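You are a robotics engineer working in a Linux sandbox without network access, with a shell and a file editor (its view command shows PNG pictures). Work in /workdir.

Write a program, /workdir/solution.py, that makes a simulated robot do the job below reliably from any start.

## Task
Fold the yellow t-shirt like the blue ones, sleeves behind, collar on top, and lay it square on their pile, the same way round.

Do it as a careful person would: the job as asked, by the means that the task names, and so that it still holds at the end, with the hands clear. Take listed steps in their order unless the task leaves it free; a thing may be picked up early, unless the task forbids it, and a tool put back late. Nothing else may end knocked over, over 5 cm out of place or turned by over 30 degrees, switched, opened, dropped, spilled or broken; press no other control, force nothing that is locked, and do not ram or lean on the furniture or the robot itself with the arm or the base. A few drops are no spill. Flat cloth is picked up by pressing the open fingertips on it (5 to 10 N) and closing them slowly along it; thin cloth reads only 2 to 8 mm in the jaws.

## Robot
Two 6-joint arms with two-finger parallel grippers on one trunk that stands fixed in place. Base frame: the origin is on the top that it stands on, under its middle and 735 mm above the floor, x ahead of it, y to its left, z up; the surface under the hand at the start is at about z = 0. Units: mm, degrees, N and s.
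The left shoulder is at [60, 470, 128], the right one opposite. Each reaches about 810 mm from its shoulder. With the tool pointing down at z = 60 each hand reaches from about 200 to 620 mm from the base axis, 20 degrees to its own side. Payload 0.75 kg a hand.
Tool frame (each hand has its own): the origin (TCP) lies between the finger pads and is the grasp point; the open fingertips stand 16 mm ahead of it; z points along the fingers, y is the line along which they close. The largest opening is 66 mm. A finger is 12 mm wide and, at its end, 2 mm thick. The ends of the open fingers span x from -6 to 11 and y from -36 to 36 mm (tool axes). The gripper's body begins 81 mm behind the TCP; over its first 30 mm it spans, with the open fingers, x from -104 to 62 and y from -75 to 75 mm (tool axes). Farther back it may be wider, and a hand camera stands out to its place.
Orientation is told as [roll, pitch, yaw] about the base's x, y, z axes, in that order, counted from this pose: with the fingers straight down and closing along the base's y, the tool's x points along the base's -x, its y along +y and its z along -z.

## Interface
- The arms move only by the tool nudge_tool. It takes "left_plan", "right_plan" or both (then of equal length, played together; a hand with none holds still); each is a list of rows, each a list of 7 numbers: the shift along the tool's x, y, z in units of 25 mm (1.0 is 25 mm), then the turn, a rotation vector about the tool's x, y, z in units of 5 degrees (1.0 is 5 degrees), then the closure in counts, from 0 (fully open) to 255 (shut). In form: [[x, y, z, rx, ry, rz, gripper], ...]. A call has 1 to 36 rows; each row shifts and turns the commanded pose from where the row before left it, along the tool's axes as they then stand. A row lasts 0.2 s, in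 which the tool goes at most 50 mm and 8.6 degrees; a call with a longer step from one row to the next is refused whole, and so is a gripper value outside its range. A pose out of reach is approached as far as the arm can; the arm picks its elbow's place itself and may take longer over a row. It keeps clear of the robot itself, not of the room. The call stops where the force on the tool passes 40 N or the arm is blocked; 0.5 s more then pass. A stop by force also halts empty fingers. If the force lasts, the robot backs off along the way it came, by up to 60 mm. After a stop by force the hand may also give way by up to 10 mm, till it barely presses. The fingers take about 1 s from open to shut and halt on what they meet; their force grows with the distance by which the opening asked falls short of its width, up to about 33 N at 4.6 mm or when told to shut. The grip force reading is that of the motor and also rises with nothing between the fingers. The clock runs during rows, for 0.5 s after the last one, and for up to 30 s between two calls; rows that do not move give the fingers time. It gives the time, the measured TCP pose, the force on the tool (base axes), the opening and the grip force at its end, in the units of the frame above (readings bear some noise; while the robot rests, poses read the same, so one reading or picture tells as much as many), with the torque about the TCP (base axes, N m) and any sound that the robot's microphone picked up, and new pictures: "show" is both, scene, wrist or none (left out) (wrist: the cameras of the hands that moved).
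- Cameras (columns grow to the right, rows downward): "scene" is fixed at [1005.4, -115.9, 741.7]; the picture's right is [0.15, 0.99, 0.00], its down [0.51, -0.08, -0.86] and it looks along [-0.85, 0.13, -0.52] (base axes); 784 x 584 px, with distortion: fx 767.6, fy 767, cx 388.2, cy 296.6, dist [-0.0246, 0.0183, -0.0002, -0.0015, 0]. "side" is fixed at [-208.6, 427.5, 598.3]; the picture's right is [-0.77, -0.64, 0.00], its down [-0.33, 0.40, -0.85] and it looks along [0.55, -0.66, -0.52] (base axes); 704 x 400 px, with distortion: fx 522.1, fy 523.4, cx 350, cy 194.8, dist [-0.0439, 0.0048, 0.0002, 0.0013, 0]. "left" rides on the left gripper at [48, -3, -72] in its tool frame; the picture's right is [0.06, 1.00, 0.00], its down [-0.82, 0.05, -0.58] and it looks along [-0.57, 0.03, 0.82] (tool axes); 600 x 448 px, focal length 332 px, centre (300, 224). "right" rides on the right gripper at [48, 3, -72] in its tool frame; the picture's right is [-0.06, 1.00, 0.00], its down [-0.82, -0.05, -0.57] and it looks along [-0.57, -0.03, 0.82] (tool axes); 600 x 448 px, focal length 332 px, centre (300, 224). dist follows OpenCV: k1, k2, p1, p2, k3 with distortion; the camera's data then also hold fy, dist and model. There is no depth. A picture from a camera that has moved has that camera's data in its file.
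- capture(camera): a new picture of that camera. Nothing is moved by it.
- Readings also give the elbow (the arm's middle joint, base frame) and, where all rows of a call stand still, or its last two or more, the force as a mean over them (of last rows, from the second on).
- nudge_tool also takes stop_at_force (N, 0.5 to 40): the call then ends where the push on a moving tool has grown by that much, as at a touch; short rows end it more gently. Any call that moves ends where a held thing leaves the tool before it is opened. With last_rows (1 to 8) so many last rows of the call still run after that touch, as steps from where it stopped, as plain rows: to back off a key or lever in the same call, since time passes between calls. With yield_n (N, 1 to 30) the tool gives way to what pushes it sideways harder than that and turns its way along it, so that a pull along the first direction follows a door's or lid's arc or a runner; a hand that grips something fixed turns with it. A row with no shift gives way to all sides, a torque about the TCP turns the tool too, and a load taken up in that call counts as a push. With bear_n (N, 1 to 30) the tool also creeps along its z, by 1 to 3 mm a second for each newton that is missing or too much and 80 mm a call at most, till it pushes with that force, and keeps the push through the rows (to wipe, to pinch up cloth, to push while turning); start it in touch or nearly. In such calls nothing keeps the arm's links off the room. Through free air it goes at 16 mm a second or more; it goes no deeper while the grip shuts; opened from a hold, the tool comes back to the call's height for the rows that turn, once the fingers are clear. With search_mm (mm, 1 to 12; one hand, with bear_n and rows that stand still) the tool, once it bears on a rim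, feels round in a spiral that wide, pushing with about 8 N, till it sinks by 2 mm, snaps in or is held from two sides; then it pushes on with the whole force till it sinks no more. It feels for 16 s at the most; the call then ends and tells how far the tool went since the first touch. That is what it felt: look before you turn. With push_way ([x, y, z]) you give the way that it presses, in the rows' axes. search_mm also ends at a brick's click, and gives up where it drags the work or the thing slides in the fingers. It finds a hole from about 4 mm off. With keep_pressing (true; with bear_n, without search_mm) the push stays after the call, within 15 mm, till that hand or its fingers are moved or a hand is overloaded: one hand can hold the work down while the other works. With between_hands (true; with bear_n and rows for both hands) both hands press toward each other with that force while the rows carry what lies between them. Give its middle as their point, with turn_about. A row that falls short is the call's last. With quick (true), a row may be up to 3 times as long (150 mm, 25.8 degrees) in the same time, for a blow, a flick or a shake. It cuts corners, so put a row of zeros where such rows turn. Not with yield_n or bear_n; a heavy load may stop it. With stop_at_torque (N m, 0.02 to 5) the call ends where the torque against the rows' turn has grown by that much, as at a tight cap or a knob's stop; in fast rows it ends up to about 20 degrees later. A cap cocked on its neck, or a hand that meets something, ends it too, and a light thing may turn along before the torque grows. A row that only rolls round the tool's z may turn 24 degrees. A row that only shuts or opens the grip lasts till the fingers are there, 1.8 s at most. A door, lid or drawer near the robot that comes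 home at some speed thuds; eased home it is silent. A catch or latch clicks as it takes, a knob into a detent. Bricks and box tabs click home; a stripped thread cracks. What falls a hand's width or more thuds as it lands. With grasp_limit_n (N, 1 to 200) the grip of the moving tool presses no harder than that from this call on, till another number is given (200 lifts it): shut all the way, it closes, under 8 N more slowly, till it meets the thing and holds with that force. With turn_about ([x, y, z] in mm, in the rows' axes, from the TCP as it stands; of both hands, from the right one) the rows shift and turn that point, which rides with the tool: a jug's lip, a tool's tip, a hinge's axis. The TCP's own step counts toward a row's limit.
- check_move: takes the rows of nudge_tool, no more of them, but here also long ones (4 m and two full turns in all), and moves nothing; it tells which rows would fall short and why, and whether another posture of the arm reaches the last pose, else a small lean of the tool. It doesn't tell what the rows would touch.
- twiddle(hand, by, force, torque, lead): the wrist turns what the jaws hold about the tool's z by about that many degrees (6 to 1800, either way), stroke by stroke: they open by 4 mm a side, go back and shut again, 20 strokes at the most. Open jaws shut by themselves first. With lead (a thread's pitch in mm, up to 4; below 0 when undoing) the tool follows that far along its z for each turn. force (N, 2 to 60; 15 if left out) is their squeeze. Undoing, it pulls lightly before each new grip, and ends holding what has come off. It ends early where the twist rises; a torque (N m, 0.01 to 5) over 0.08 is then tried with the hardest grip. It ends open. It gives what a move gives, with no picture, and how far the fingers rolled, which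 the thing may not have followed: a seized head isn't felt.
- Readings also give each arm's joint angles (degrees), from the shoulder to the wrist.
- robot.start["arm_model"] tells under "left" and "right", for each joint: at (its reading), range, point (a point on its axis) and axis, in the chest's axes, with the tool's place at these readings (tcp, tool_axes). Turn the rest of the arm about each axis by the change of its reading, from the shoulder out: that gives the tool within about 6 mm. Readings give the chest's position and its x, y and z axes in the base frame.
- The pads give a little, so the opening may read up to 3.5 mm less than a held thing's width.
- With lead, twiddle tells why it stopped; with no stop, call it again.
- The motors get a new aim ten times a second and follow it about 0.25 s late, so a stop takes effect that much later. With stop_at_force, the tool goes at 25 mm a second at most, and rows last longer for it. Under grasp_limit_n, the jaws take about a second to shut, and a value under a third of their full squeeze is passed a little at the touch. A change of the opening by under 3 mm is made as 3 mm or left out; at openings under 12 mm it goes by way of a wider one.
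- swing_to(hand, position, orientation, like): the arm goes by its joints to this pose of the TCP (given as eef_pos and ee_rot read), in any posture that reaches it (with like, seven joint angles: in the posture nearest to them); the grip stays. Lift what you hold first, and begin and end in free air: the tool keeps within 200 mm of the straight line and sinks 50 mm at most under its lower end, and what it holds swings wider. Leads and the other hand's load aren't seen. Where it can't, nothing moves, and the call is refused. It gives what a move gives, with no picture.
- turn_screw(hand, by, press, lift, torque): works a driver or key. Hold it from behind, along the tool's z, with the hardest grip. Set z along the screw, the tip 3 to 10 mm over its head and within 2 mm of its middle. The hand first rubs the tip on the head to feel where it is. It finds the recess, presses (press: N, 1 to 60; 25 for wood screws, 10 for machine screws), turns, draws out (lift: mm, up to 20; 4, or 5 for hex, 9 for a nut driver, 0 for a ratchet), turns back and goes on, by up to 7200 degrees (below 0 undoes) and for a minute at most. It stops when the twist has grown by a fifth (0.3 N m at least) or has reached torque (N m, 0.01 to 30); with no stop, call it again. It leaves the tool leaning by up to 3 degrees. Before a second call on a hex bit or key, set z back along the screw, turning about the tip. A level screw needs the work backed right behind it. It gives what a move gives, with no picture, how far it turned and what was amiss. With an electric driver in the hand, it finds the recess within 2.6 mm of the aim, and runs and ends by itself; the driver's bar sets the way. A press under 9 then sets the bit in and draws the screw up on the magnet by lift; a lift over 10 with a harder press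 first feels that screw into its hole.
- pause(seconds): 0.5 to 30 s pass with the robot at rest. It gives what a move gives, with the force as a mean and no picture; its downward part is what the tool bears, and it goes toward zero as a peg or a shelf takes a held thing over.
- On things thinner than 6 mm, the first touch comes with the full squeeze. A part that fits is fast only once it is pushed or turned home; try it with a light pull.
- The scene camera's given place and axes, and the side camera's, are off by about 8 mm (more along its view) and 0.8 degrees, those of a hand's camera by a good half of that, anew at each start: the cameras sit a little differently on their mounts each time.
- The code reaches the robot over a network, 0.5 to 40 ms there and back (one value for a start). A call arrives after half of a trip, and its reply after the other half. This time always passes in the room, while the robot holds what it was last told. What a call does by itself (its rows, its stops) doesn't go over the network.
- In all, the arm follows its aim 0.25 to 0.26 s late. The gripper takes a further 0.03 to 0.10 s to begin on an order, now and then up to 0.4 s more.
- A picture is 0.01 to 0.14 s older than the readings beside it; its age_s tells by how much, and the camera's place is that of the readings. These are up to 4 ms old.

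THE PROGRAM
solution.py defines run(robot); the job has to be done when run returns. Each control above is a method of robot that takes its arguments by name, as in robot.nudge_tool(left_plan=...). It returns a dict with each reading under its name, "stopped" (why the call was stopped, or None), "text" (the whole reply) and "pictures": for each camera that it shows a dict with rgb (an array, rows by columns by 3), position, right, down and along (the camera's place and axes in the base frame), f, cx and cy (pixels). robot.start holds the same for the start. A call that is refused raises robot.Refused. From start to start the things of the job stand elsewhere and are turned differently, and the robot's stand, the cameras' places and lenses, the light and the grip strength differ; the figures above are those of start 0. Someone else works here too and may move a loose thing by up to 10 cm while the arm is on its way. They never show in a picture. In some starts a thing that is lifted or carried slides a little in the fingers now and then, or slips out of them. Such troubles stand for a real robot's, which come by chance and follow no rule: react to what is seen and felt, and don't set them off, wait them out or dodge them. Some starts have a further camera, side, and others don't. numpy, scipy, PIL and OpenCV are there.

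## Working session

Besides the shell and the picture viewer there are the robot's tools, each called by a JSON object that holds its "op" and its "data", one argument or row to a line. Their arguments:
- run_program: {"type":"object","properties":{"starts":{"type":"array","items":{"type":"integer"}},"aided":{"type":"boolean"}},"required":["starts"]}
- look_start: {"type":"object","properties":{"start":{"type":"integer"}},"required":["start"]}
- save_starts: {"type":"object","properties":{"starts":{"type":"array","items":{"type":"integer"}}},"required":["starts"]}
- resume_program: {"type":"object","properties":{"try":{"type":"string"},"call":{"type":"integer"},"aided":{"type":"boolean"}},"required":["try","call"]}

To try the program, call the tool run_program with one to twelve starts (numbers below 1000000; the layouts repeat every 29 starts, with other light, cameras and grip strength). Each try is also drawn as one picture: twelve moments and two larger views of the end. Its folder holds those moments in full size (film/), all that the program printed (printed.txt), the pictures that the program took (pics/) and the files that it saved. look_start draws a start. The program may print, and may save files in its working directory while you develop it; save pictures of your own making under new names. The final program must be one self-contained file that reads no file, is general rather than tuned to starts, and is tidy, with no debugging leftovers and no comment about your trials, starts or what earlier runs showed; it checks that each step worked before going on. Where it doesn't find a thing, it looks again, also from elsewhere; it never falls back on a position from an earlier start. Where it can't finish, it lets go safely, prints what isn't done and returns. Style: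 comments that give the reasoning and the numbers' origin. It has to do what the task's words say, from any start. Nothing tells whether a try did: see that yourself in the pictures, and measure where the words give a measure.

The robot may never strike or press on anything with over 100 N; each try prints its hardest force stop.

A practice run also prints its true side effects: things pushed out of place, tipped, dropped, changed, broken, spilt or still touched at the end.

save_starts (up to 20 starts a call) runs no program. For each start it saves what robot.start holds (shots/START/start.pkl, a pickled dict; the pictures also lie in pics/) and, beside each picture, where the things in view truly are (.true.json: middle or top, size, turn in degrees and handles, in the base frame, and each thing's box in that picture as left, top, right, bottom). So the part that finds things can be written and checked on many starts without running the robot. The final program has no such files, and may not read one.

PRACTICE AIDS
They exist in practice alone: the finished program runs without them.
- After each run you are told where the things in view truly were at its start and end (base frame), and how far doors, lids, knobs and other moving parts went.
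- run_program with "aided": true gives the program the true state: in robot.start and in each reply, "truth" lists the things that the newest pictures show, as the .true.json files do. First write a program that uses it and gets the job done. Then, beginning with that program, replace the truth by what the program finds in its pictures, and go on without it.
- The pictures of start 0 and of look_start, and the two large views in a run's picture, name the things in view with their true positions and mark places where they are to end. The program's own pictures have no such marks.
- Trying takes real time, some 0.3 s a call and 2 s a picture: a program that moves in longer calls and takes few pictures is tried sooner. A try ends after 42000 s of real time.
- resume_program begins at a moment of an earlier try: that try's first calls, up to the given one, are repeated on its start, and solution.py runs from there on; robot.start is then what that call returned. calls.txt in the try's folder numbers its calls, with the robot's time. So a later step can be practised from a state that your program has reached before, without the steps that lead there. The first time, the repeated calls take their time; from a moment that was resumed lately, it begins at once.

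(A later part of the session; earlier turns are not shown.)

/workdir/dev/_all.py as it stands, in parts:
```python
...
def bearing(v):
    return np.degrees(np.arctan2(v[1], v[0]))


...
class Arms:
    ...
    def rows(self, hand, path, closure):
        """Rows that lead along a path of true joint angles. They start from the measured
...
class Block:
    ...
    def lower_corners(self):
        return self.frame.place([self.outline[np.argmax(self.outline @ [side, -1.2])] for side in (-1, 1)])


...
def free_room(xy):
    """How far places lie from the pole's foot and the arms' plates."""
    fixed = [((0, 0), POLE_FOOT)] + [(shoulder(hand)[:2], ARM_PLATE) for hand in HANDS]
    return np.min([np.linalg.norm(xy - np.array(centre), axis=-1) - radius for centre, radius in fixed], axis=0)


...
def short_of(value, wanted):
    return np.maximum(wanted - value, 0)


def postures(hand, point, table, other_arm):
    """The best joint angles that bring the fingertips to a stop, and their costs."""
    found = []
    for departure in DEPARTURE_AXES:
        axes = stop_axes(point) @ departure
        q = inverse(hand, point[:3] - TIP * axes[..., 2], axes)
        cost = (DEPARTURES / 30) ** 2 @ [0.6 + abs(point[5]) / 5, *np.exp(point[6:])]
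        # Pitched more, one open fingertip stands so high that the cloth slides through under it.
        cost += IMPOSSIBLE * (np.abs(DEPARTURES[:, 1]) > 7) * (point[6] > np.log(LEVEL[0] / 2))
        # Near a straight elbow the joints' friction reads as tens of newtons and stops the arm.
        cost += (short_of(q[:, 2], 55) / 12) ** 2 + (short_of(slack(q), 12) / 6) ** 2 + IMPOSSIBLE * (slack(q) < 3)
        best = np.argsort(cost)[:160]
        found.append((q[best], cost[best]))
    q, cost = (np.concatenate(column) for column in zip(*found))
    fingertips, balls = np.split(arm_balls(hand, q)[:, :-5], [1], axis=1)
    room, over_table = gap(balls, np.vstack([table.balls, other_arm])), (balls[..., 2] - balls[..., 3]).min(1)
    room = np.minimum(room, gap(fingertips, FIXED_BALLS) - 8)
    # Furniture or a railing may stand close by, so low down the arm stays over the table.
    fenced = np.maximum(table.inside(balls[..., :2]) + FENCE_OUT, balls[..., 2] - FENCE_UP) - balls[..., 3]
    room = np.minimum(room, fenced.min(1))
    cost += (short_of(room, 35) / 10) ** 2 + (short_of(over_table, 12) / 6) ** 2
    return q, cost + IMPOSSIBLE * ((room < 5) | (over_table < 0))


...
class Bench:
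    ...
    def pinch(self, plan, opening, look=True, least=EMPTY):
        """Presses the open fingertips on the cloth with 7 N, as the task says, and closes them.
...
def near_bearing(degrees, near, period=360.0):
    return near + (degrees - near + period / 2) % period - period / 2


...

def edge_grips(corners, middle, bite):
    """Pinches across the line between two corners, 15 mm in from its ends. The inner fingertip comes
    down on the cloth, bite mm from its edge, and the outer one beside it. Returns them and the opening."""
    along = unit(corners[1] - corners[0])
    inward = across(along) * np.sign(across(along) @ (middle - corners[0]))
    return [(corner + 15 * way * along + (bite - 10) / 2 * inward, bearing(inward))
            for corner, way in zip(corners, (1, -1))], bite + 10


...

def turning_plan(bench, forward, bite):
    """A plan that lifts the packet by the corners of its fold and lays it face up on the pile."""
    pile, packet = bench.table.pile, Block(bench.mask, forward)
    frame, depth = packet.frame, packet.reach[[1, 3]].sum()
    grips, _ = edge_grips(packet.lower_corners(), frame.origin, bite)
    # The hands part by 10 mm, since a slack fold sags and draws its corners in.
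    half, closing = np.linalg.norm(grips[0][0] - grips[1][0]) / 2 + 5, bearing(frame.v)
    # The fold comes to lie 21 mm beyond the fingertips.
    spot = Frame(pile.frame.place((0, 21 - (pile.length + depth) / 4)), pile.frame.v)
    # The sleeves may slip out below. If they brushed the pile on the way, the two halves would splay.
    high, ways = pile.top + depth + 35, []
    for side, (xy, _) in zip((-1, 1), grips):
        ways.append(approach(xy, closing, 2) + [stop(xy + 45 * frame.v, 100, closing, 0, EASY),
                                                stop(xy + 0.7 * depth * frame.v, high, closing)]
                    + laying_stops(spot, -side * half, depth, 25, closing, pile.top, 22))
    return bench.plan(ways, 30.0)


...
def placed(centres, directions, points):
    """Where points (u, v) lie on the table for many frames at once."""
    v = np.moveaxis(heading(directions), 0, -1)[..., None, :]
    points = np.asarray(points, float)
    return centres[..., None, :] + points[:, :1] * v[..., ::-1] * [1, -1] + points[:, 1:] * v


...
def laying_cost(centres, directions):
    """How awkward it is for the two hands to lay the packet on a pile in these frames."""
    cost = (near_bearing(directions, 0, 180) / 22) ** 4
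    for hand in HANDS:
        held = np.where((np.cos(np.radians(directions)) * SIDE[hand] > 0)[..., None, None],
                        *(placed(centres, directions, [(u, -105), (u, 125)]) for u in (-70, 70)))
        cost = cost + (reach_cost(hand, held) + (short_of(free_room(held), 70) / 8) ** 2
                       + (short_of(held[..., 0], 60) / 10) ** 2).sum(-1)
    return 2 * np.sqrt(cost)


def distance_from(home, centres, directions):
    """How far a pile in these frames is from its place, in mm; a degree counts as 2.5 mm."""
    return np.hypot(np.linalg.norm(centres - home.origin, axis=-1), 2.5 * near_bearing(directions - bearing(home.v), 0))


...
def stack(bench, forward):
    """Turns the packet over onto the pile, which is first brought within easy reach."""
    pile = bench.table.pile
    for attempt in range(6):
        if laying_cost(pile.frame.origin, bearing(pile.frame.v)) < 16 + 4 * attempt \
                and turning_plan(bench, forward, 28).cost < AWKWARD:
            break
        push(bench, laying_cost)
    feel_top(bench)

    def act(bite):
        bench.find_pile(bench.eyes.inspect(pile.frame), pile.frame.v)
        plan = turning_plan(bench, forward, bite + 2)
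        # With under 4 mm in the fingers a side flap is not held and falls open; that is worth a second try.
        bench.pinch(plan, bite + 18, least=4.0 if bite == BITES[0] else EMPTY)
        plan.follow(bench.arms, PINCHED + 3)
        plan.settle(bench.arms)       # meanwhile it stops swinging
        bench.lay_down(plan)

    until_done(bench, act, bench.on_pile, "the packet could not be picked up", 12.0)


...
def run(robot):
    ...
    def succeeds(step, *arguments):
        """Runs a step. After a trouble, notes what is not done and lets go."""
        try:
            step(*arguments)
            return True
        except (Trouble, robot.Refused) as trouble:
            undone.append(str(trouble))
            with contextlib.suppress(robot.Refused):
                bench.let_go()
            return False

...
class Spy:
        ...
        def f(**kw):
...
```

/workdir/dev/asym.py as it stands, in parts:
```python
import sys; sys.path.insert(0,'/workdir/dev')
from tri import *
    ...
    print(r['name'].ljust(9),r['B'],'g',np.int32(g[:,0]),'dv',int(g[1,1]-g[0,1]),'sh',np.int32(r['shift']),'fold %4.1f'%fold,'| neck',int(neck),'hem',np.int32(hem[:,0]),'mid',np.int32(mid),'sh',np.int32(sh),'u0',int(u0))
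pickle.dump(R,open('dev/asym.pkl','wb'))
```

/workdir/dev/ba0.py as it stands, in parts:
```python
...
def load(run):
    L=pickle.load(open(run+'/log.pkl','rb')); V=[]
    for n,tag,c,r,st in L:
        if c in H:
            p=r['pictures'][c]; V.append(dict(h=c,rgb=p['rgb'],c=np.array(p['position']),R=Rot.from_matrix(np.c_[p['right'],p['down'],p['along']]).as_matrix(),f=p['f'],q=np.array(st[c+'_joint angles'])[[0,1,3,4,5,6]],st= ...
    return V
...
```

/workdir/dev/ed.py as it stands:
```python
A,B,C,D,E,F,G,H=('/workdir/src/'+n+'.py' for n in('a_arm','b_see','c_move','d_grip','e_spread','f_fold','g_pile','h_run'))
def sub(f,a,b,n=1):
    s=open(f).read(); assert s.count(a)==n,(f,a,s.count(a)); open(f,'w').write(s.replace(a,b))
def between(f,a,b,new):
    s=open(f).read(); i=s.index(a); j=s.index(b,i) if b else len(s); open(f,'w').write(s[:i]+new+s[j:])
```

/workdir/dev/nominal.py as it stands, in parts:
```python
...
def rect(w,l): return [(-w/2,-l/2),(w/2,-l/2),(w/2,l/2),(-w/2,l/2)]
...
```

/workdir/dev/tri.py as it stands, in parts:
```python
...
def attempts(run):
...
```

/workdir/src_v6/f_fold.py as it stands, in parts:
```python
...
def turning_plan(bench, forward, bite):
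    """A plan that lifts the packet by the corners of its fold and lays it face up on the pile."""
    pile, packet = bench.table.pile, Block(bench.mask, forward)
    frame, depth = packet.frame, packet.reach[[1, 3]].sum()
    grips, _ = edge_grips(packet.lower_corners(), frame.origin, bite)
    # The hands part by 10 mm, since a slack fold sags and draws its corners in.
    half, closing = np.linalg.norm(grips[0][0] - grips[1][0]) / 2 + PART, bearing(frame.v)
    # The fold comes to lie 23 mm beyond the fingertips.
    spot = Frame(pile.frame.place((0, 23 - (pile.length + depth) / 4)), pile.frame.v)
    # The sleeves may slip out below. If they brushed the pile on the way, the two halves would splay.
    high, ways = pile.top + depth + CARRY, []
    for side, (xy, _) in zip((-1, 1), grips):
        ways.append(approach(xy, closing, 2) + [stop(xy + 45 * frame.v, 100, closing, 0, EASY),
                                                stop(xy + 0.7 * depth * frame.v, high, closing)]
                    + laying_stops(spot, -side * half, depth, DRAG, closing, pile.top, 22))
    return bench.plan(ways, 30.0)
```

View /workdir/view/a.jpg

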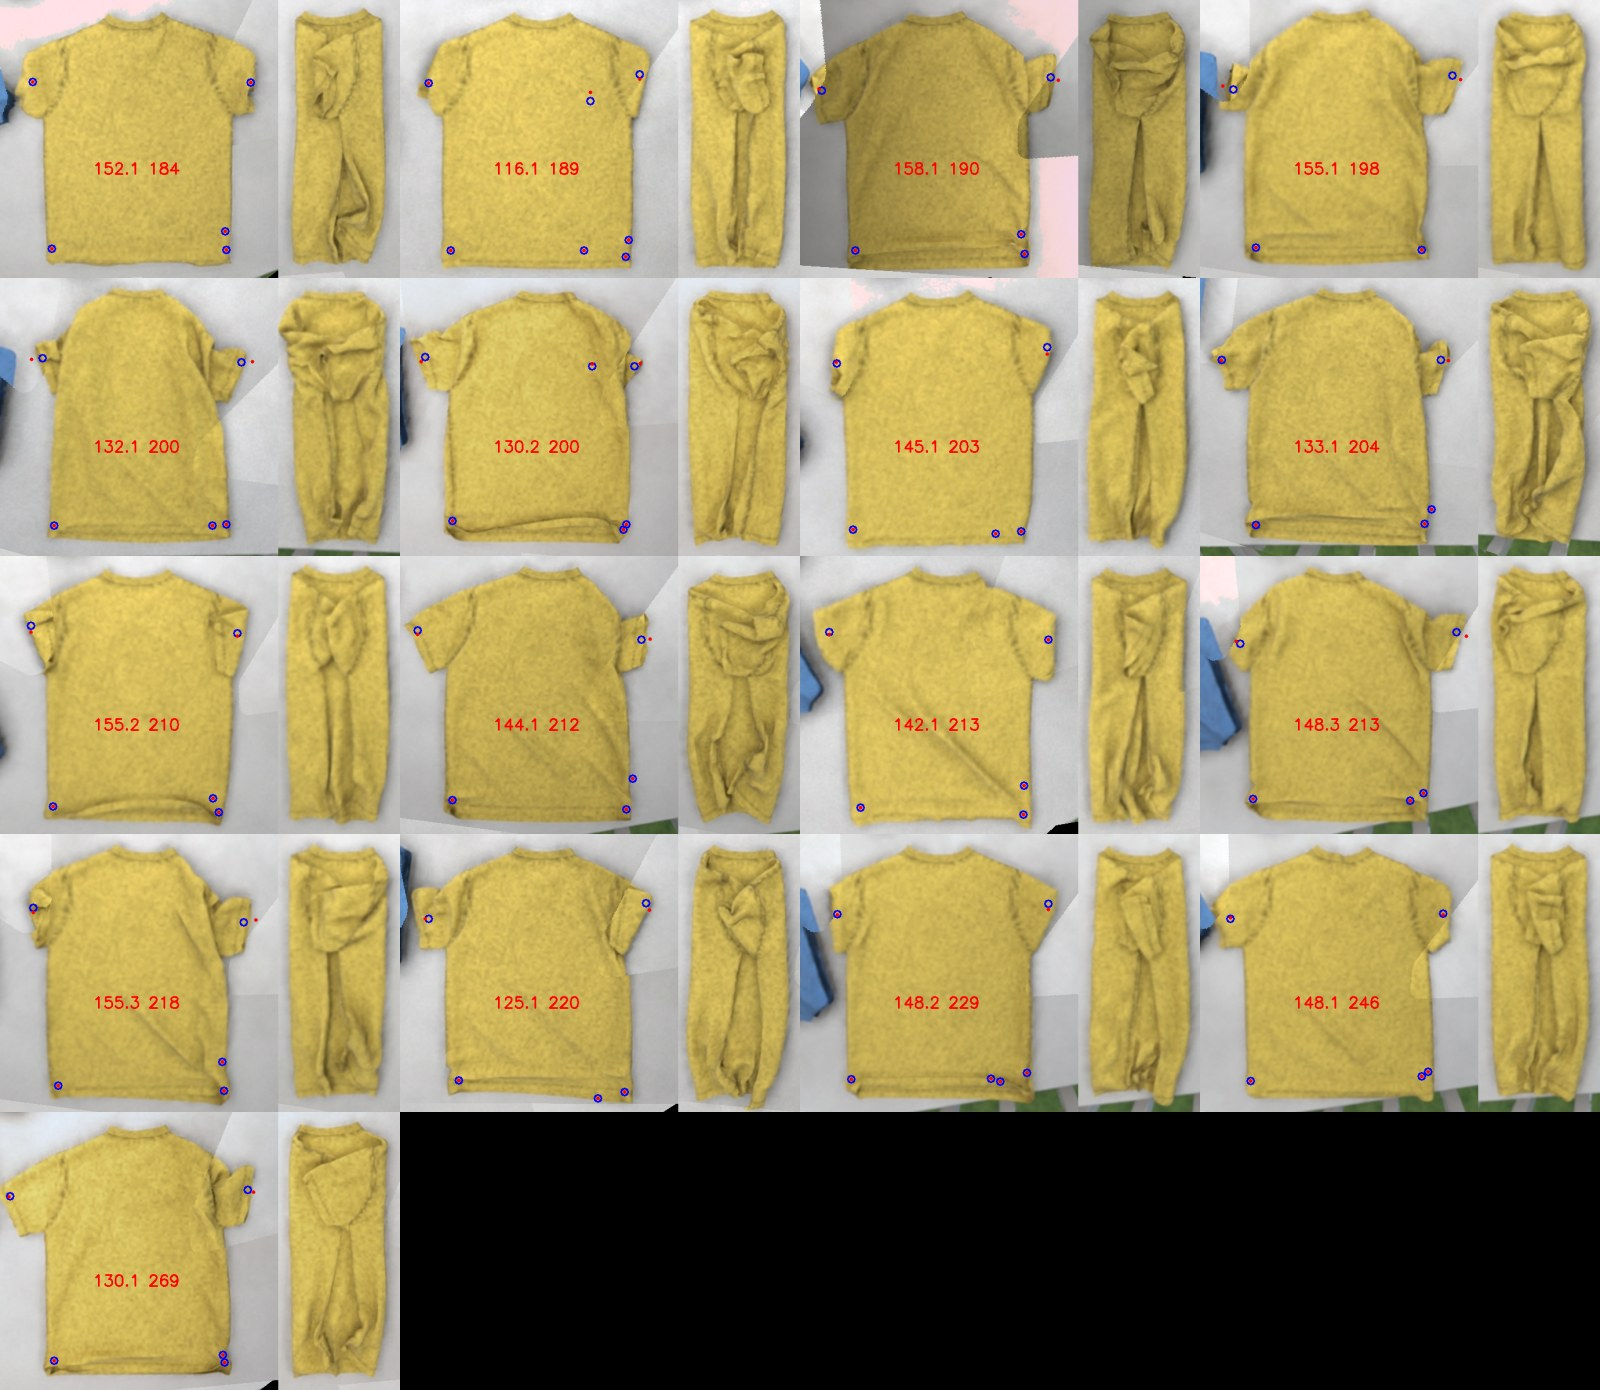

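```bash
cd /workdir && python3 dev/asym.py 024 025 026 027 028 > /dev/null; cat > /tmp/p6.py <<'EOF'
import sys; sys.path.insert(0,'/workdir/dev')
from tri import *
R={r['name']:r for r in pickle.load(open('dev/asym.pkl','rb'))}; rows=[]
for run in ('024','025','026','027','028'):
  for a in attempts(run):
    r=R.get(run[1:]+'/'+a['name'])
    if not r: continue
    post=a['post'].split('MEASURE')[0]; l=re.findall(r'PINCH.*',post)[-1]; hs=re.findall(r'([lr]) w([\d.]+) tip\[(.*?)\] tilt\[(.*?)\]',l)
    after=post[post.rindex('PINCH'):].split('\n')[1]; w2=dict(re.findall(r'([lr]):\[.*?\] F\[.*?\] w([\d.]+)',after))
    ex=a['post'].split('\n')[0].split()
    for k,(h,w,tip,tilt) in enumerate(hs):
        s=(-1,1)[k]; rows.append((float(w),float(w2.get(h,0)),s*r['mid'][k],s*r['hem'][k,0],s*r['sh'][k],np.ptp(r['pk'][1])/2,abs(float(tilt.split()[0])),float(tilt.split()[1]),float(tip.split()[2]),int(run),float(ex[1]) if len(ex)>1 and int(run)>26 else 4,k))
X=np.array(rows); X=X[~np.isnan(X).any(1)]
for lo,hi in((0,4),(4,4.7),(4.7,5.3),(5.3,5.8),(5.8,6.3),(6.3,7),(7,8),(8,20)):
    S=X[(X[:,0]>=lo)&(X[:,0]<hi)]; print(lo,hi,len(S),'w after',S[:,1].mean().round(1),'grow',np.percentile(S[:,2]-S[:,5],[25,50,75]),'hem',np.percentile(S[:,3],[25,50,75]),'sh',np.median(S[:,4]-S[:,5]).round(),'lean',S[:,6].mean().round(),'extra',S[:,10].mean().round(1))
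for e in(-4,2,4,14): S=X[X[:,10]==e]; print('extra',e,len(S),np.percentile(S[:,0],[25,50,75]),'grow',np.percentile(S[:,2]-S[:,5],[25,50,75]),'hem',np.percentile(S[:,3],[25,50,75]))
for lo,hi in((0,10),(10,20),(20,30),(30,90)): S=X[(X[:,6]>=lo)&(X[:,6]<hi)]; print('lean',lo,len(S),len(S) and (np.percentile(S[:,0],[25,50,75]),np.percentile(S[:,2]-S[:,5],[25,50,75])))
EOF
python3 /tmp/p6.py
```

```text
0 4 1 w after 3.0 grow [42.2 42.2 42.2] hem [57.5 57.5 57.5] sh 24.0 lean 24.0 extra -4.0
4 4.7 4 w after 3.8 grow [25.9 27.  29.8] hem [71.2 77.  80.8] sh 25.0 lean 23.0 extra -1.0
4.7 5.3 2 w after 4.6 grow [12.5 14.3 16.1] hem [50.2 52.  53.8] sh -0.0 lean 20.0 extra -4.0
5.3 5.8 9 w after 5.1 grow [20.3 24.6 28.4] hem [71.  76.5 98. ] sh 11.0 lean 22.0 extra -0.7
5.8 6.3 12 w after 5.6 grow [13.4 19.  28.2] hem [69.6 77.5 96.9] sh 5.0 lean 19.0 extra 1.5
6.3 7 29 w after 6.0 grow [12.5 17.6 30.9] hem [49.5 70.5 88.5] sh 8.0 lean 22.0 extra 2.8
7 8 23 w after 6.6 grow [ 9.7 14.8 19.6] hem [46.5 63.  73.2] sh 6.0 lean 22.0 extra 6.3
8 20 14 w after 7.4 grow [ 8.6 13.7 19.4] hem [47.2 53.5 67. ] sh 6.0 lean 22.0 extra 9.4
extra -4 12 [4.7 5.4 5.7] grow [16.9 25.1 28.2] hem [60.5 73.8 87.8]
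extra 2 42 [6.2 6.5 6.9] grow [12.6 19.7 29.1] hem [62.9 72.8 91. ]
extra 4 24 [6.4 6.8 7.5] grow [11.9 15.6 21.7] hem [37.  59.5 80. ]
extra 14 16 [7.5 8.  8.2] grow [ 9.2 13.7 19.2] hem [49.9 53.2 58. ]
lean 0 5 (array([6.2, 6.2, 6.8]), array([13.9, 25.8, 29.3]))
lean 10 28 (array([6.2, 6.5, 7.4]), array([11. , 17.4, 25.8]))
lean 20 57 (array([6.3, 6.6, 7.6]), array([12.5, 16.9, 26. ]))
lean 30 4 (array([5.6, 6.2, 6.5]), array([18.3, 24.2, 35.6]))
```

```bash
cd /workdir && cp -r src src_v7 && cat > /tmp/e4.py <<'EOF'
import sys; sys.path.insert(0,'/workdir/dev')
from ed import *
sub(D,"((room < 5) | (over_table < 0))","((room < 5) | (over_table < 8))")
sub(D,"(short_of(over_table, 12) / 6)","(short_of(over_table, 16) / 6)")
sub(E,'''def edge_grips(corners, middle, bite):
    """Pinches across the line between two corners, 15 mm in from its ends.''','''def edge_grips(corners, middle, bite, inset=15.0):
    """Pinches across the line between two corners, inset mm from its ends.''')
sub(E,"corner + 15 * way * along","corner + inset * way * along")
sub(F,"grips, _ = edge_grips(packet.lower_corners(), frame.origin, bite)","grips, _ = edge_grips(packet.lower_corners(), frame.origin, bite, INSET)")
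sub(F,"def turning_plan(","INSET = 28\n\n\ndef turning_plan(")
sub(G,"turning_plan(bench, forward, bite + 2)","turning_plan(bench, forward, bite + 8)")
sub(G,"With under 4 mm in","With under 5 mm in")
sub(G,"bench.pinch(plan, bite + 18, least=4.0 if","bench.pinch(plan, bite + 24, least=5.0 if")
sub(G,"turning_plan(bench, forward, 28)","turning_plan(bench, forward, 32)")
sub(F,"comes to lie 21 mm beyond","comes to lie 23 mm beyond")
sub(F,"(0, 21 - (pile.length","(0, 23 - (pile.length")
sub(G,'''    cost = (near_bearing(directions, 0, 180) / 22) ** 4
''','''    cost = (near_bearing(directions, 0, 180) / 22) ** 4
    # Beside the shoulders a hand needs room to tuck them in.
    cost = cost + (short_of(free_room(placed(centres, directions, [(-140, 80), (140, 80)])).min(-1), 65) / 4) ** 2
''')
sub(H,'''        """Runs a step. After a trouble, notes what is not done and lets go."""''','''        """Runs a step. After a trouble, notes what is not done and lets go. A ValueError
        comes from an outline so odd that it lacks the part to be measured."""''')
sub(H,"except (Trouble, robot.Refused) as trouble:","except (Trouble, ValueError, robot.Refused) as trouble:")
EOF
python3 /tmp/e4.py; cat dev/nomall.sh; sed -n 1,60p dev/nom2.py | cut -c1-220
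```

```text
cd /workdir; export OMP_NUM_THREADS=1 OPENBLAS_NUM_THREADS=1; (python3 ${1:-dev/nominal.py} $(seq 0 2 28) > /tmp/n0.txt 2>&1 & sleep 1; python3 ${1:-dev/nominal.py} $(seq 1 2 27) > /tmp/n1.txt 2>&1; wait); sort -n -s /tmp/n0.txt /tmp/n1.txt
from nominal import *
for s in map(int,sys.argv[1:]):
    T=true_table(s); b=B(T); b.set(poly(T.pile.frame,rect(189,229))); tryit(fetch,b,24)
    for c in ((250,0),(450,-np.sign(T.pile.frame.origin[1])*350),(120,-np.sign(T.pile.frame.origin[1])*150)): b.set(poly(Frame(c,(1,0)),rect(150,180))); tryit(fetch,b,24)
    print(s,*b.costs,end=' | \n')
```

```bash
cd /workdir && sed -i 's/^INSET = 28/INSET = 38/' src/f_fold.py && python3 -c "import sys; sys.path.insert(0,'dev'); import load" && timeout 570 bash dev/nomall.sh | cut -c1-210
```

```text
Traceback (most recent call last):
  File "/workdir/dev/nominal.py", line 50, in <module>
    b.set(poly(home,rect(189,229))); tryit(fetch,b,24)
                                     ~~~~~^^^^^^^^^^^^
  File "/workdir/dev/nominal.py", line 32, in tryit
    try: f(*a)
         ~^^^^
  File "/workdir/dev/_all.py", line 1209, in fetch
    pinches = [(xy, closing, pile.height + (24 if bench.is_packet() else 10)) for closing in (0, 45, 90, 135)]
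                                                  ~~~~~~~~~~~~~~~^^
  File "/workdir/dev/_all.py", line 920, in is_packet
    return area(self.mask) < 1.8 * self.table.pile.area
                                   ^^^^^^^^^^^^^^^^^^^^
AttributeError: 'Pile' object has no attribute 'area'
Traceback (most recent call last):
  File "/workdir/dev/nominal.py", line 50, in <module>
    b.set(poly(home,rect(189,229))); tryit(fetch,b,24)
                                     ~~~~~^^^^^^^^^^^^
  File "/workdir/dev/nominal.py", line 32, in tryit
    try: f(*a)
         ~^^^^
  File "/workdir/dev/_all.py", line 1209, in fetch
    pinches = [(xy, closing, pile.height + (24 if bench.is_packet() else 10)) for closing in (0, 45, 90, 135)]
                                                  ~~~~~~~~~~~~~~~^^
  File "/workdir/dev/_all.py", line 920, in is_packet
    return area(self.mask) < 1.8 * self.table.pile.area
                                   ^^^^^^^^^^^^^^^^^^^^
AttributeError: 'Pile' object has no attribute 'area'
```

```bash
cd /workdir && sed -i '0,/^def /s//Pile.area=38000\ndef /' dev/nominal.py && timeout 575 bash dev/nomall.sh | cut -c1-230
```

```text
Traceback (most recent call last):
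  File "/workdir/dev/nominal.py", line 58, in <module>
    c=laying_cost(f.origin,bearing(f.v)); pc=turning_plan(b,F.v,28).cost; out.append(f'{fr(f)} c{c:.0f} p{pc:.0f}')
                                             ~~~~~~~~~~~~^^^^^^^^^^
  File "/workdir/dev/_all.py", line 1469, in turning_plan
    high, ways = pile.top + depth + 35, []
                 ^^^^^^^^
AttributeError: 'Pile' object has no attribute 'top'
Traceback (most recent call last):
  File "/workdir/dev/nominal.py", line 58, in <module>
    c=laying_cost(f.origin,bearing(f.v)); pc=turning_plan(b,F.v,28).cost; out.append(f'{fr(f)} c{c:.0f} p{pc:.0f}')
                                             ~~~~~~~~~~~~^^^^^^^^^^
  File "/workdir/dev/_all.py", line 1469, in turning_plan
    high, ways = pile.top + depth + 35, []
                 ^^^^^^^^
AttributeError: 'Pile' object has no attribute 'top'
```

```bash
cd /workdir && sed -i 's/^Pile.area=38000/Pile.area=38000; Pile.top=41/' dev/nominal.py && timeout 578 bash dev/nomall.sh | cut -c1-230
```

```text
Traceback (most recent call last):
  File "/workdir/dev/nominal.py", line 63, in <module>
    if distance_from(home)(f.origin,bearing(f.v))<5.5: break
       ~~~~~~~~~~~~~^^^^^^
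TypeError: distance_from() missing 2 required positional arguments: 'centres' and 'directions'
Traceback (most recent call last):
  File "/workdir/dev/nominal.py", line 63, in <module>
    if distance_from(home)(f.origin,bearing(f.v))<5.5: break
       ~~~~~~~~~~~~~^^^^^^
TypeError: distance_from() missing 2 required positional arguments: 'centres' and 'directions'
```

```bash
cd /workdir && sed -n 20,80p dev/nominal.py | cut -c1-260
```

```text
HALF=[(155,0),(155,250),(200,260),(220,345),(125,395),(50,430)]
def shirt(frame,folded):
    pts=[]
    for side in (1,-1):
        h=[(62,0),(85,400),(50,430)] if side in folded else HALF
        pts+=[(side*u,v) for u,v in (h if side>0 else h[::-1])]
    return poly(frame,pts)
class B(Bench):
    def __init__(s,table): s.table=table; s.costs=[]; s.next=None; s.arms=None
    def set(s,m): s.mask=m; s.outline=rim(m); s.printed=m&False
    def pinch(s,plan,*a,**k): s.costs.append(f"{''.join(h[0] for h in plan.paths)}{plan.cost:.0f}"); s.last=plan
    def lay_down(s,*a): raise StopIteration
def tryit(f,*a):
    try: f(*a)
    except StopIteration: pass
A.travel=lambda *a:0; Plan.settle=lambda *a:0
LAST=[]
Plan.follow=lambda s,*a,**k:LAST.append(s)
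fr=lambda f:f'({f.origin[0]:.0f},{f.origin[1]:.0f},{bearing(f.v):.0f})'
if __name__=='__main__':
  for s in map(int,sys.argv[1:]):
    T=true_table(s); b=B(T); fw=0 if T.pile.frame.v[0]<0 else 180; home=T.pile.frame
    S=Laying(T,SLANTS+fw,True).stops(300)[0]; F=Frame(S.place((0,-25)),S.v)
    b.set(poly(Frame(F.place((0,325)),F.v),rect(180,210))); room=np.minimum(free_room(MAP_POINTS),signed_distance(b.mask)); out=[]; f=home
    import time; t0=time.time(); packet=b.mask
    for up in (False,True):
        b.set(shirt(F,())); b.printed=b.mask&up
        out.append(' '.join(str((lambda p:p and round(p.cost))(hanging_plan(b,g,l,o))) for g,_,l,o in list(holds(b,F,None,24))[:3])+';')
    W=SidewaysLaying(T).stops(300)[0]
    if W:
        b.set(poly(Frame(W.place((0,110)),W.v),rect(310,270))); g,_,l,o=next(holds(b,None,W,24)); p=hanging_plan(b,g,l,o); out.append(f'swap {p and round(p.cost)}')
    b.set(poly(home,rect(189,229))); tryit(fetch,b,24)
    b.set(shirt(F,()))
    tryit(fold_side,b,F,-1); b.set(shirt(F,(-1,))); tryit(fold_side,b,F,1); b.set(shirt(F,(-1,1))); tryit(fold_in_half,b,F.v); b.set(packet); out+=b.costs+['|']
    def P(room,judge):
        plan,f=pushing_plan(b,room,judge); out.append(f'>{list(plan.paths)[0][0]}{plan.cost:.0f}>'); b.table=Table(T.limits,pile_at(f)); return f
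    try:
        for k in range(5):
            c=laying_cost(f.origin,bearing(f.v)); pc=turning_plan(b,F.v,28).cost; out.append(f'{fr(f)} c{c:.0f} p{pc:.0f}')
            if pc<300 and c<16+4*k: break
            f=P(room,laying_cost)
        b.set(poly(f,rect(189,229))); tryit(fetch,b,24); out+=[b.costs[-1],'|']
        for k in range(6):
            if distance_from(home)(f.origin,bearing(f.v))<5.5: break
            f=P(free_room(MAP_POINTS),distance_from(home))
    except Trouble as e: out.append(str(e))
    print(f'{s:2d} lay {fr(S)}',*out,flush=True)
```

```bash
cd /workdir && python3 - <<'EOF'
s=open('dev/nominal.py').read()
s=s.replace("distance_from(home)(f.origin,bearing(f.v))<5.5","distance_from(home,f.origin,bearing(f.v))<24").replace("distance_from(home))","lambda c,d:np.hypot(distance_from(home,c,d),20)/3)").replace("rect(180,210)","rect(160,205)")
open('dev/nominal.py','w').write(s)
EOF
timeout 578 bash dev/nomall.sh | cut -c1-230
```

```text
 0 lay (510,15,170) 67 None 40; None 113 40; swap 76 r51 lr84 l5 lr99 | (271,-322,35) c53 p7553 >r1> (311,-391,25) c90 p24268 >r3> (231,-145,11) c2 p131 l26 | >r3> >r1>
 1 lay (110,0,0) 65 None 38; None 108 38; swap 79 l38 rl112 lr112 lr103 | (315,444,172) c119 p34640 >l2> (295,270,175) c28 p153 >l2> (292,190,-179) c6 p122 r38 | >l3>
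 2 lay (170,-225,30) 169 None 66; None 183 66; swap 1155 r18 lr87 r32 lr143 | (175,125,180) c16 p125 r18 |
 3 lay (500,90,180) 67 None 70; None 116 70; swap 74 l49 rl116 l5 rl104 | (167,-238,20) c20 p171 >r2> (263,-212,10) c7 p130 l52 | >r1> >r3>
 4 lay (110,0,0) 65 None 38; None 108 38; swap 79 l40 rl112 lr112 lr134 | (321,482,145) c149 p56335 >l1> (346,525,155) c170 p89481 >l32> (315,430,169) c112 p32395 >l2> (283,203,175) c7 p121 r43 | >l1> >l2> >l6>
 5 lay (120,-15,0) 66 None 39; None 108 39; swap 80 l47 rl87 lr112 lr119 | (310,334,148) c64 p9026 >l2> (219,156,158) c6 p123 r29 | >l4>
 6 lay (120,-30,0) 69 None 39; None 109 39; swap 82 l44 rl83 lr132 lr99 | (416,303,-177) c72 p12372 >l1> (426,178,-174) c33 p191 >l171> (227,157,-174) c3 p119 r26 | >l2> >l50>
 7 lay (540,45,160) 120 None 62; None 156 62; swap 113 l34 lr84 l3 rl107 | (162,-197,21) c15 p173 l34 |
 8 lay (130,-90,10) 138 None 34; None 138 34; swap 121 r88 rl62 r13 lr141 | (254,247,146) c24 p148 >l1> (283,305,160) c42 p213 >l2> (245,160,170) c3 p109 r29 | >l2> >l1>
 9 lay (540,30,160) 125 None 40; None 155 40; swap 109 l38 lr80 l3 rl112 | (161,-188,-22) c8 p144 l38 |
10 lay (520,30,170) 69 None 42; None 118 42; swap 76 l71 lr119 l4 lr94 | (249,-233,-12) c25 p149 >r2> (253,-134,7) c2 p129 l26 | >l12>
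11 lay (110,0,0) 65 None 38; None 108 38; swap 79 l36 rl112 lr112 lr134 | (286,370,-157) c98 p17520 >l2> (308,293,-171) c50 p7596 >l2> (321,194,-174) c14 p131 r41 | >l1> >l20> >l5>
12 lay (110,0,0) 65 None 39; None 108 39; swap 79 l40 rl112 lr112 lr125 | (295,347,159) c65 p14880 >l2> (259,202,173) c7 p117 r40 | >l1>
13 lay (530,45,170) 75 None 41; None 120 41; swap 80 l41 lr96 l4 rl94 | (152,-234,24) c23 p183 >r14> (270,-193,14) c6 p127 l44 | >r3> >r2>
14 lay (540,15,160) 130 None 37; None 153 37; swap 106 l37 lr73 l3 rl116 | (123,-192,-19) c21 p1179 >r56> (268,-228,-9) c23 p154 >r2> (267,-104,10) c1 p140 l21 | >l2> >l1> >r1>
15 lay (110,0,0) 65 None 38; None 108 38; swap 79 l38 rl112 lr112 lr103 | (394,415,-151) c135 p49742 >l70> (350,392,-154) c113 p31338 >l2> (406,201,-173) c36 p1210 >l102> (208,171,-170) c4 p122 r27 | >l16> >l35> >l1>
16 lay (520,75,170) 135 None 36; None 162 36; swap 109 l38 lr94 l4 rl155 | (169,-194,-13) c6 p142 l38 |
17 lay (510,75,180) 86 None 36; None 133 36; swap 75 l56 rl114 l5 rl110 | (93,-240,-10) c41 p168 >r2> (265,-270,-10) c39 p2244 >r1> (269,-206,4) c7 p133 l52 | >r2> >r1>
18 lay (120,-60,0) 80 None 36; None 112 36; swap 91 r46 rl62 lr192 lr131 | (202,221,171) c26 p127 >l1> (266,213,174) c8 p126 r46 | >l1>
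19 lay (110,0,0) 65 None 38; None 108 38; swap 79 l38 rl112 lr112 lr134 | (380,393,-179) c106 p27723 >l1> (383,193,-179) c23 p157 >l188> (210,175,-169) c4 p126 r27 | >l2> >l16>
20 lay (110,0,0) 65 None 35; None 108 35; swap 79 l48 rl114 lr112 lr139 | (303,320,-158) c73 p12543 >l1> (320,257,-172) c37 p219 >l1> (327,193,-175) c14 p133 r41 | >l12>
21 lay (510,15,170) 67 None 34; None 113 34; swap 76 r1077 lr84 l5 lr99 | (271,-274,11) c24 p154 >r2> (244,-152,14) c2 p124 l28 | >r3>
22 lay (110,-90,0) 106 None 46; None 128 46; swap 101 r39 rl70 r9 lr161 | (253,188,154) c7 p129 r39 |
23 lay (110,0,0) 65 None 38; None 108 38; swap 79 l37 rl112 lr112 lr130 | (321,367,-148) c104 p21240 >l2> (379,203,-173) c30 p176 >l149> (207,173,-167) c4 p126 r26 | >l3> >l1> >l1>
24 lay (530,45,170) 81 None 37; None 122 37; swap 82 l49 lr89 l4 rl94 | (140,-228,-4) c16 p148 l49 |
25 lay (120,-30,0) 69 None 31; None 109 31; swap 82 l43 rl74 lr132 lr120 | (278,303,176) c44 p205 >l2> (263,179,170) c5 p120 r35 | >l2>
26 lay (530,45,150) 165 None 80; None 191 80; swap 1139 l20 lr87 l3 rl120 | (179,-118,1) c8 p1165 >r3> (214,-116,4) c1 p137 l21 | >r1>
27 lay (120,-60,0) 79 None 34; None 111 34; swap 90 r98 rl59 lr192 lr139 | (291,242,144) c25 p150 >l2> (231,133,158) c3 p122 r25 | >l13>
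28 lay (530,60,170) 82 None 33; None 119 33; swap 85 l40 lr79 l4 rl94 | (85,-229,17) c32 p221 >r35> (257,-199,3) c6 p128 l49 | >r2>
```

```bash
cd /workdir && ls && wc -l src/*.py && cat dev/x.py && cat dev/mk.sh && cat dev/e15.py
```

```text
__pycache__
cal
dev
pics
runs
shots
solution.py
src
src_v1
src_v2
src_v3
src_v4
src_v5
src_v6
src_v7
start0
view
  330 src/a_arm.py
  269 src/b_see.py
  111 src/c_move.py
  293 src/d_grip.py
  324 src/e_spread.py
  147 src/f_fold.py
  197 src/g_pile.py
  174 src/h_run.py
 1845 total
CAP=230
_ft,_wb,_fh=feel_top,worst_bulge,find_hem
def feel_top(b):
    _ft(b); log('FELT',b.table.pile.top,2)
def worst_bulge(*a): r=_wb(*a); log('BULGE',np.round(r)); return r
def find_hem(*a): r=_fh(*a); log('HEM',round(min(r[1],999),1)); return r
#!/bin/bash
cd /workdir; cat src/[a-y]_*.py dev/harness.py "$@" > solution.py; python3 -m py_compile solution.py && date
real_run=run
class Cap(BaseException): pass
def run(robot):
    robot=Spy(robot); instrument(robot); G=globals(); n=[0]
    ready,fa,hp,pinch=Bench.get_ready,faults,hanging_plan,Bench.pinch
    def ready2(b):
        ready(b); p=b.table.pile; log('PILE',p.frame.origin.round(),round(bearing(p.frame.v)),p.width,p.length,p.height,b.table.limits.tolist()); log('TRUE',blue(robot))
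        os.makedirs('/workdir/cal',exist_ok=True); pickle.dump((b.arms.zero_error,b.arms.mount_error,b.eyes.fingers),open(f'/workdir/cal/{START}.pkl','wb'))
    def fa2(pile,views):
        n[0]+=1; vdump(f'v_laid{n[0]}',views); dump(f'pile{n[0]}',{**pile.__dict__,'frame':(pile.frame.origin,pile.frame.v)}); log(f'MEASURE laid{n[0]} call',robot.n,'min',round((time.time()-T0)/60))
        r=fa(pile,views); b=Block(footprint(views,'shirt',12.,'shirt'),pile.frame.v); log('FAULTS',round(b.width),round(b.length),' '.join(f"{k}{v:.2f}" for k,v in zip('col pile size edge out sq smooth'.split(),r.values()))); true_result(robot); return r
    def hp2(b,grips,laying,ordered):
        r=hp(b,grips,laying,ordered); log('HOLD',('side' if isinstance(laying,SidewaysLaying) else 'hem' if laying.by_hem else 'tips'),r and round(r.cost)); return r
    def pinch2(*a,**k):
        if time.time()-T0>CAP*60: raise Cap()
        return pinch(*a,**k)
    Bench.get_ready=ready2; G['faults']=fa2; G['hanging_plan']=hp2; Bench.pinch=pinch2
    try: real_run(robot)
    except Cap: log('CAPPED')
    except Exception: log(traceback.format_exc()); raise
    log('END call',robot.n,'min',round((time.time()-T0)/60),blue(robot))
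CAP=100
```

```bash
cd /workdir && cat src/f_fold.py
```

```text
# ------------------------------------------------------------------ folding

def arch(start, end, closing, z_end):
    """Stops that turn pinched cloth over from start to end, along a low arch that keeps it just
    slack. Toward the end the fingers point back at the fold, so that the flap lies flat."""
    way, reach = unit(end - start), np.linalg.norm(end - start) / 2
    back = -35 * heading(closing) @ way
    stops = [stop(start + way * reach * along, z_end + 0.8 * reach * up, closing, back * share, EASY)
             for along, up, share in ((0.45, 0.65, 0), (1.0, 1.0, 0.2), (1.55, 0.65, 0.8))]
    return stops + withdrawal(end, z_end, closing, back, 12 * way)


def crease(pile, v):
    """How far from the middle a side is folded. The packet widens by some 20 mm when it is turned over, and by
    more if the collar lies toward the pole, where one side is folded with a single hand. The flap is widest
    at the hem, where a narrow one would spring open."""
    return pile.width / 2 - np.interp(v, [0, SHOULDERS], [15, 7]) - 4 * (against(pile) == 180)


def loose_ends(bench, frame, side, bite):
    """Where to pinch the sleeve and the hem's corner of one side, as far as they lie beyond the
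    crease, and where each of these points would lie if the shirt were quite flat."""
    outline, inward = frame.local(bench.outline), np.array([side * (bite - 10) / 2, 0])
    beyond = side * outline[:, 0] - crease(bench.table.pile, outline[:, 1])
    upper, lower, ends = outline[:, 1] > ARMPIT - 40, outline[:, 1] < 90, []
    if beyond[upper].max() > 22:
        # While the shirt hangs by its hem, a shoulder may roll under. Flat, it reaches as far out as the body;
        # the sleeve is drawn in by about 0.4 of what it lacks.
        whole = frame.local(rim(bench.mask))
        end, seen = sleeve_end(outline, side), sleeve_end(whole, side)
        shoulder_out = np.max(side * whole[whole[:, 1] > SHOULDERS - 17, 0], initial=100)
        rolled_under = 0.4 * short_of(shoulder_out, BODY_WIDTH / 2) * (side * seen[0] > BODY_WIDTH / 2 - 10)
        ends.append((end, end + [side * rolled_under, (CUFF - seen[1]) / 2]))
    if beyond[lower].max() > 22:
        v = outline[np.argmax(outline @ [side, -1.2]), 1] + 18
        ends.append([(side * np.max(side * outline[np.abs(outline[:, 1] - v) < 6, 0]), v)] * 2)
    return [np.array(pair) - inward for pair in ends]


def fold_side(bench, frame, side):
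    """Folds one side with its sleeve onto the back: with both hands at once where they
    reach, else the sleeve first. Returns the shirt's frame after that."""
    pile, misses = bench.table.pile, 0
    unmoved = np.array([point for point in frame.local(rim(bench.mask, 12.0)) if side * point[0] < 40])
    for attempt in range(5):
        bite = 24 + 5 * misses
        ends = loose_ends(bench, frame, side, bite)
        if not ends:
            break
        ways, closing = [], bearing(frame.u)
        for end, (u, v) in ends:
            # What is rolled under is first drawn out, or it would stay as a pleat on the chest.
            start, out, goal = frame.place([end, (u, v), (2 * side * crease(pile, v) - u, v)])
            ways.append(approach(start, closing) + [stop(out, 16, closing, 0, FIRM)] + arch(out, goal, closing, 14))
        plan = bench.plan(ways)
        if plan.cost > AWKWARD and len(ways) > 1:
            plan = bench.plan(ways[:1])
        try:
            bench.pinch(plan, bite + 10)
            bench.lay_down(plan)
        except Trouble:
            bench.let_go()
            misses += 1
        bench.look()
        starts = [[*frame.place((u, BODY_LENGTH / 2 + v)), bearing(frame.v)]
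                  for u, v in ((0, 0), (60, 0), (-60, 0), (0, 60), (0, -60))]
        frame, miss = fit_flat(bench.mask, starts, unmoved)
        if miss > 20:
            raise Trouble("the shirt got rumpled while a side was folded")
    return frame


BITES = (24, 30, 36)       # mm of cloth that a pinch takes in


def until_done(bench, act, done, failure, height):
    """Acts and looks until the step is seen to be done. After a trouble the next pinch takes more cloth."""
    for bite in BITES:
        try:
            act(bite)
        except Trouble:
            bench.let_go()
        bench.look(height)
        if done():
            return
    raise Trouble(failure)


def fold_in_half(bench, forward):
    """Carries the hem up to the collar. The front of the chest stays on the table and so stays smooth."""
    pile = bench.table.pile

    def act(bite):
        strip = Block(bench.mask, forward)
        frame, closing = strip.frame, bearing(strip.frame.v)
        grips, opening = edge_grips(strip.lower_corners(), frame.origin, bite)
        # The fold comes midway between the hem's two places, and that is to be a pile's length from the top.
        end = min(2 * (strip.reach[3] - pile.length - 3) + strip.reach[1], strip.reach[3] - 22)
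        # A corner that its side fold has dragged inward is drawn out again, by 20 mm at most.
        out = np.abs(frame.local([xy for xy, _ in grips])[:, 0])
        goals = np.clip(crease(pile, 0) - 20, out + 2, out + 20) * [-1, 1]
        for inset in (0, 20, 40):       # close to the pole, the hands reach only some way in from the hem
            plan = bench.plan([approach(xy + inset * frame.v, closing)
                               + arch(xy + inset * frame.v, frame.place((u, end - inset)), closing, 22)
                               for u, (xy, _) in zip(goals, grips)], 35.0)
            if plan.cost < IMPOSSIBLE:
                break
        bench.pinch(plan, opening)
        bench.lay_down(plan)

    def folded():
        return Block(bench.mask, forward).length < BODY_LENGTH - 60

    check_size(bench, forward, BODY_LENGTH - 10, "the sides are not folded straight")
    until_done(bench, act, folded, "the hem could not be picked up", 12.0)
    check_size(bench, forward, pile.length, "the shirt did not fold in half")


def check_size(bench, forward, length, failure):
    """Gives up on a fold that later steps cannot make neat any more."""
    block, pile = Block(bench.mask, forward), bench.table.pile
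    if not (-70 < block.width - pile.width < 15 and -45 < block.length - length < 32
            and block.reach[[0, 2]].sum() < pile.width + 50):
        raise Trouble(failure)


INSET = 38


def turning_plan(bench, forward, bite):
    """A plan that lifts the packet by the corners of its fold and lays it face up on the pile."""
    pile, packet = bench.table.pile, Block(bench.mask, forward)
    frame, depth = packet.frame, packet.reach[[1, 3]].sum()
    grips, _ = edge_grips(packet.lower_corners(), frame.origin, bite, INSET)
    # The hands part by 10 mm, since a slack fold sags and draws its corners in.
    half, closing = np.linalg.norm(grips[0][0] - grips[1][0]) / 2 + 5, bearing(frame.v)
    # The fold comes to lie 23 mm beyond the fingertips.
    spot = Frame(pile.frame.place((0, 23 - (pile.length + depth) / 4)), pile.frame.v)
    # The sleeves may slip out below. If they brushed the pile on the way, the two halves would splay.
    high, ways = pile.top + depth + 35, []
    for side, (xy, _) in zip((-1, 1), grips):
        ways.append(approach(xy, closing, 2) + [stop(xy + 45 * frame.v, 100, closing, 0, EASY),
                                                stop(xy + 0.7 * depth * frame.v, high, closing)]
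                    + laying_stops(spot, -side * half, depth, 25, closing, pile.top, 22))
    return bench.plan(ways, 30.0)
```

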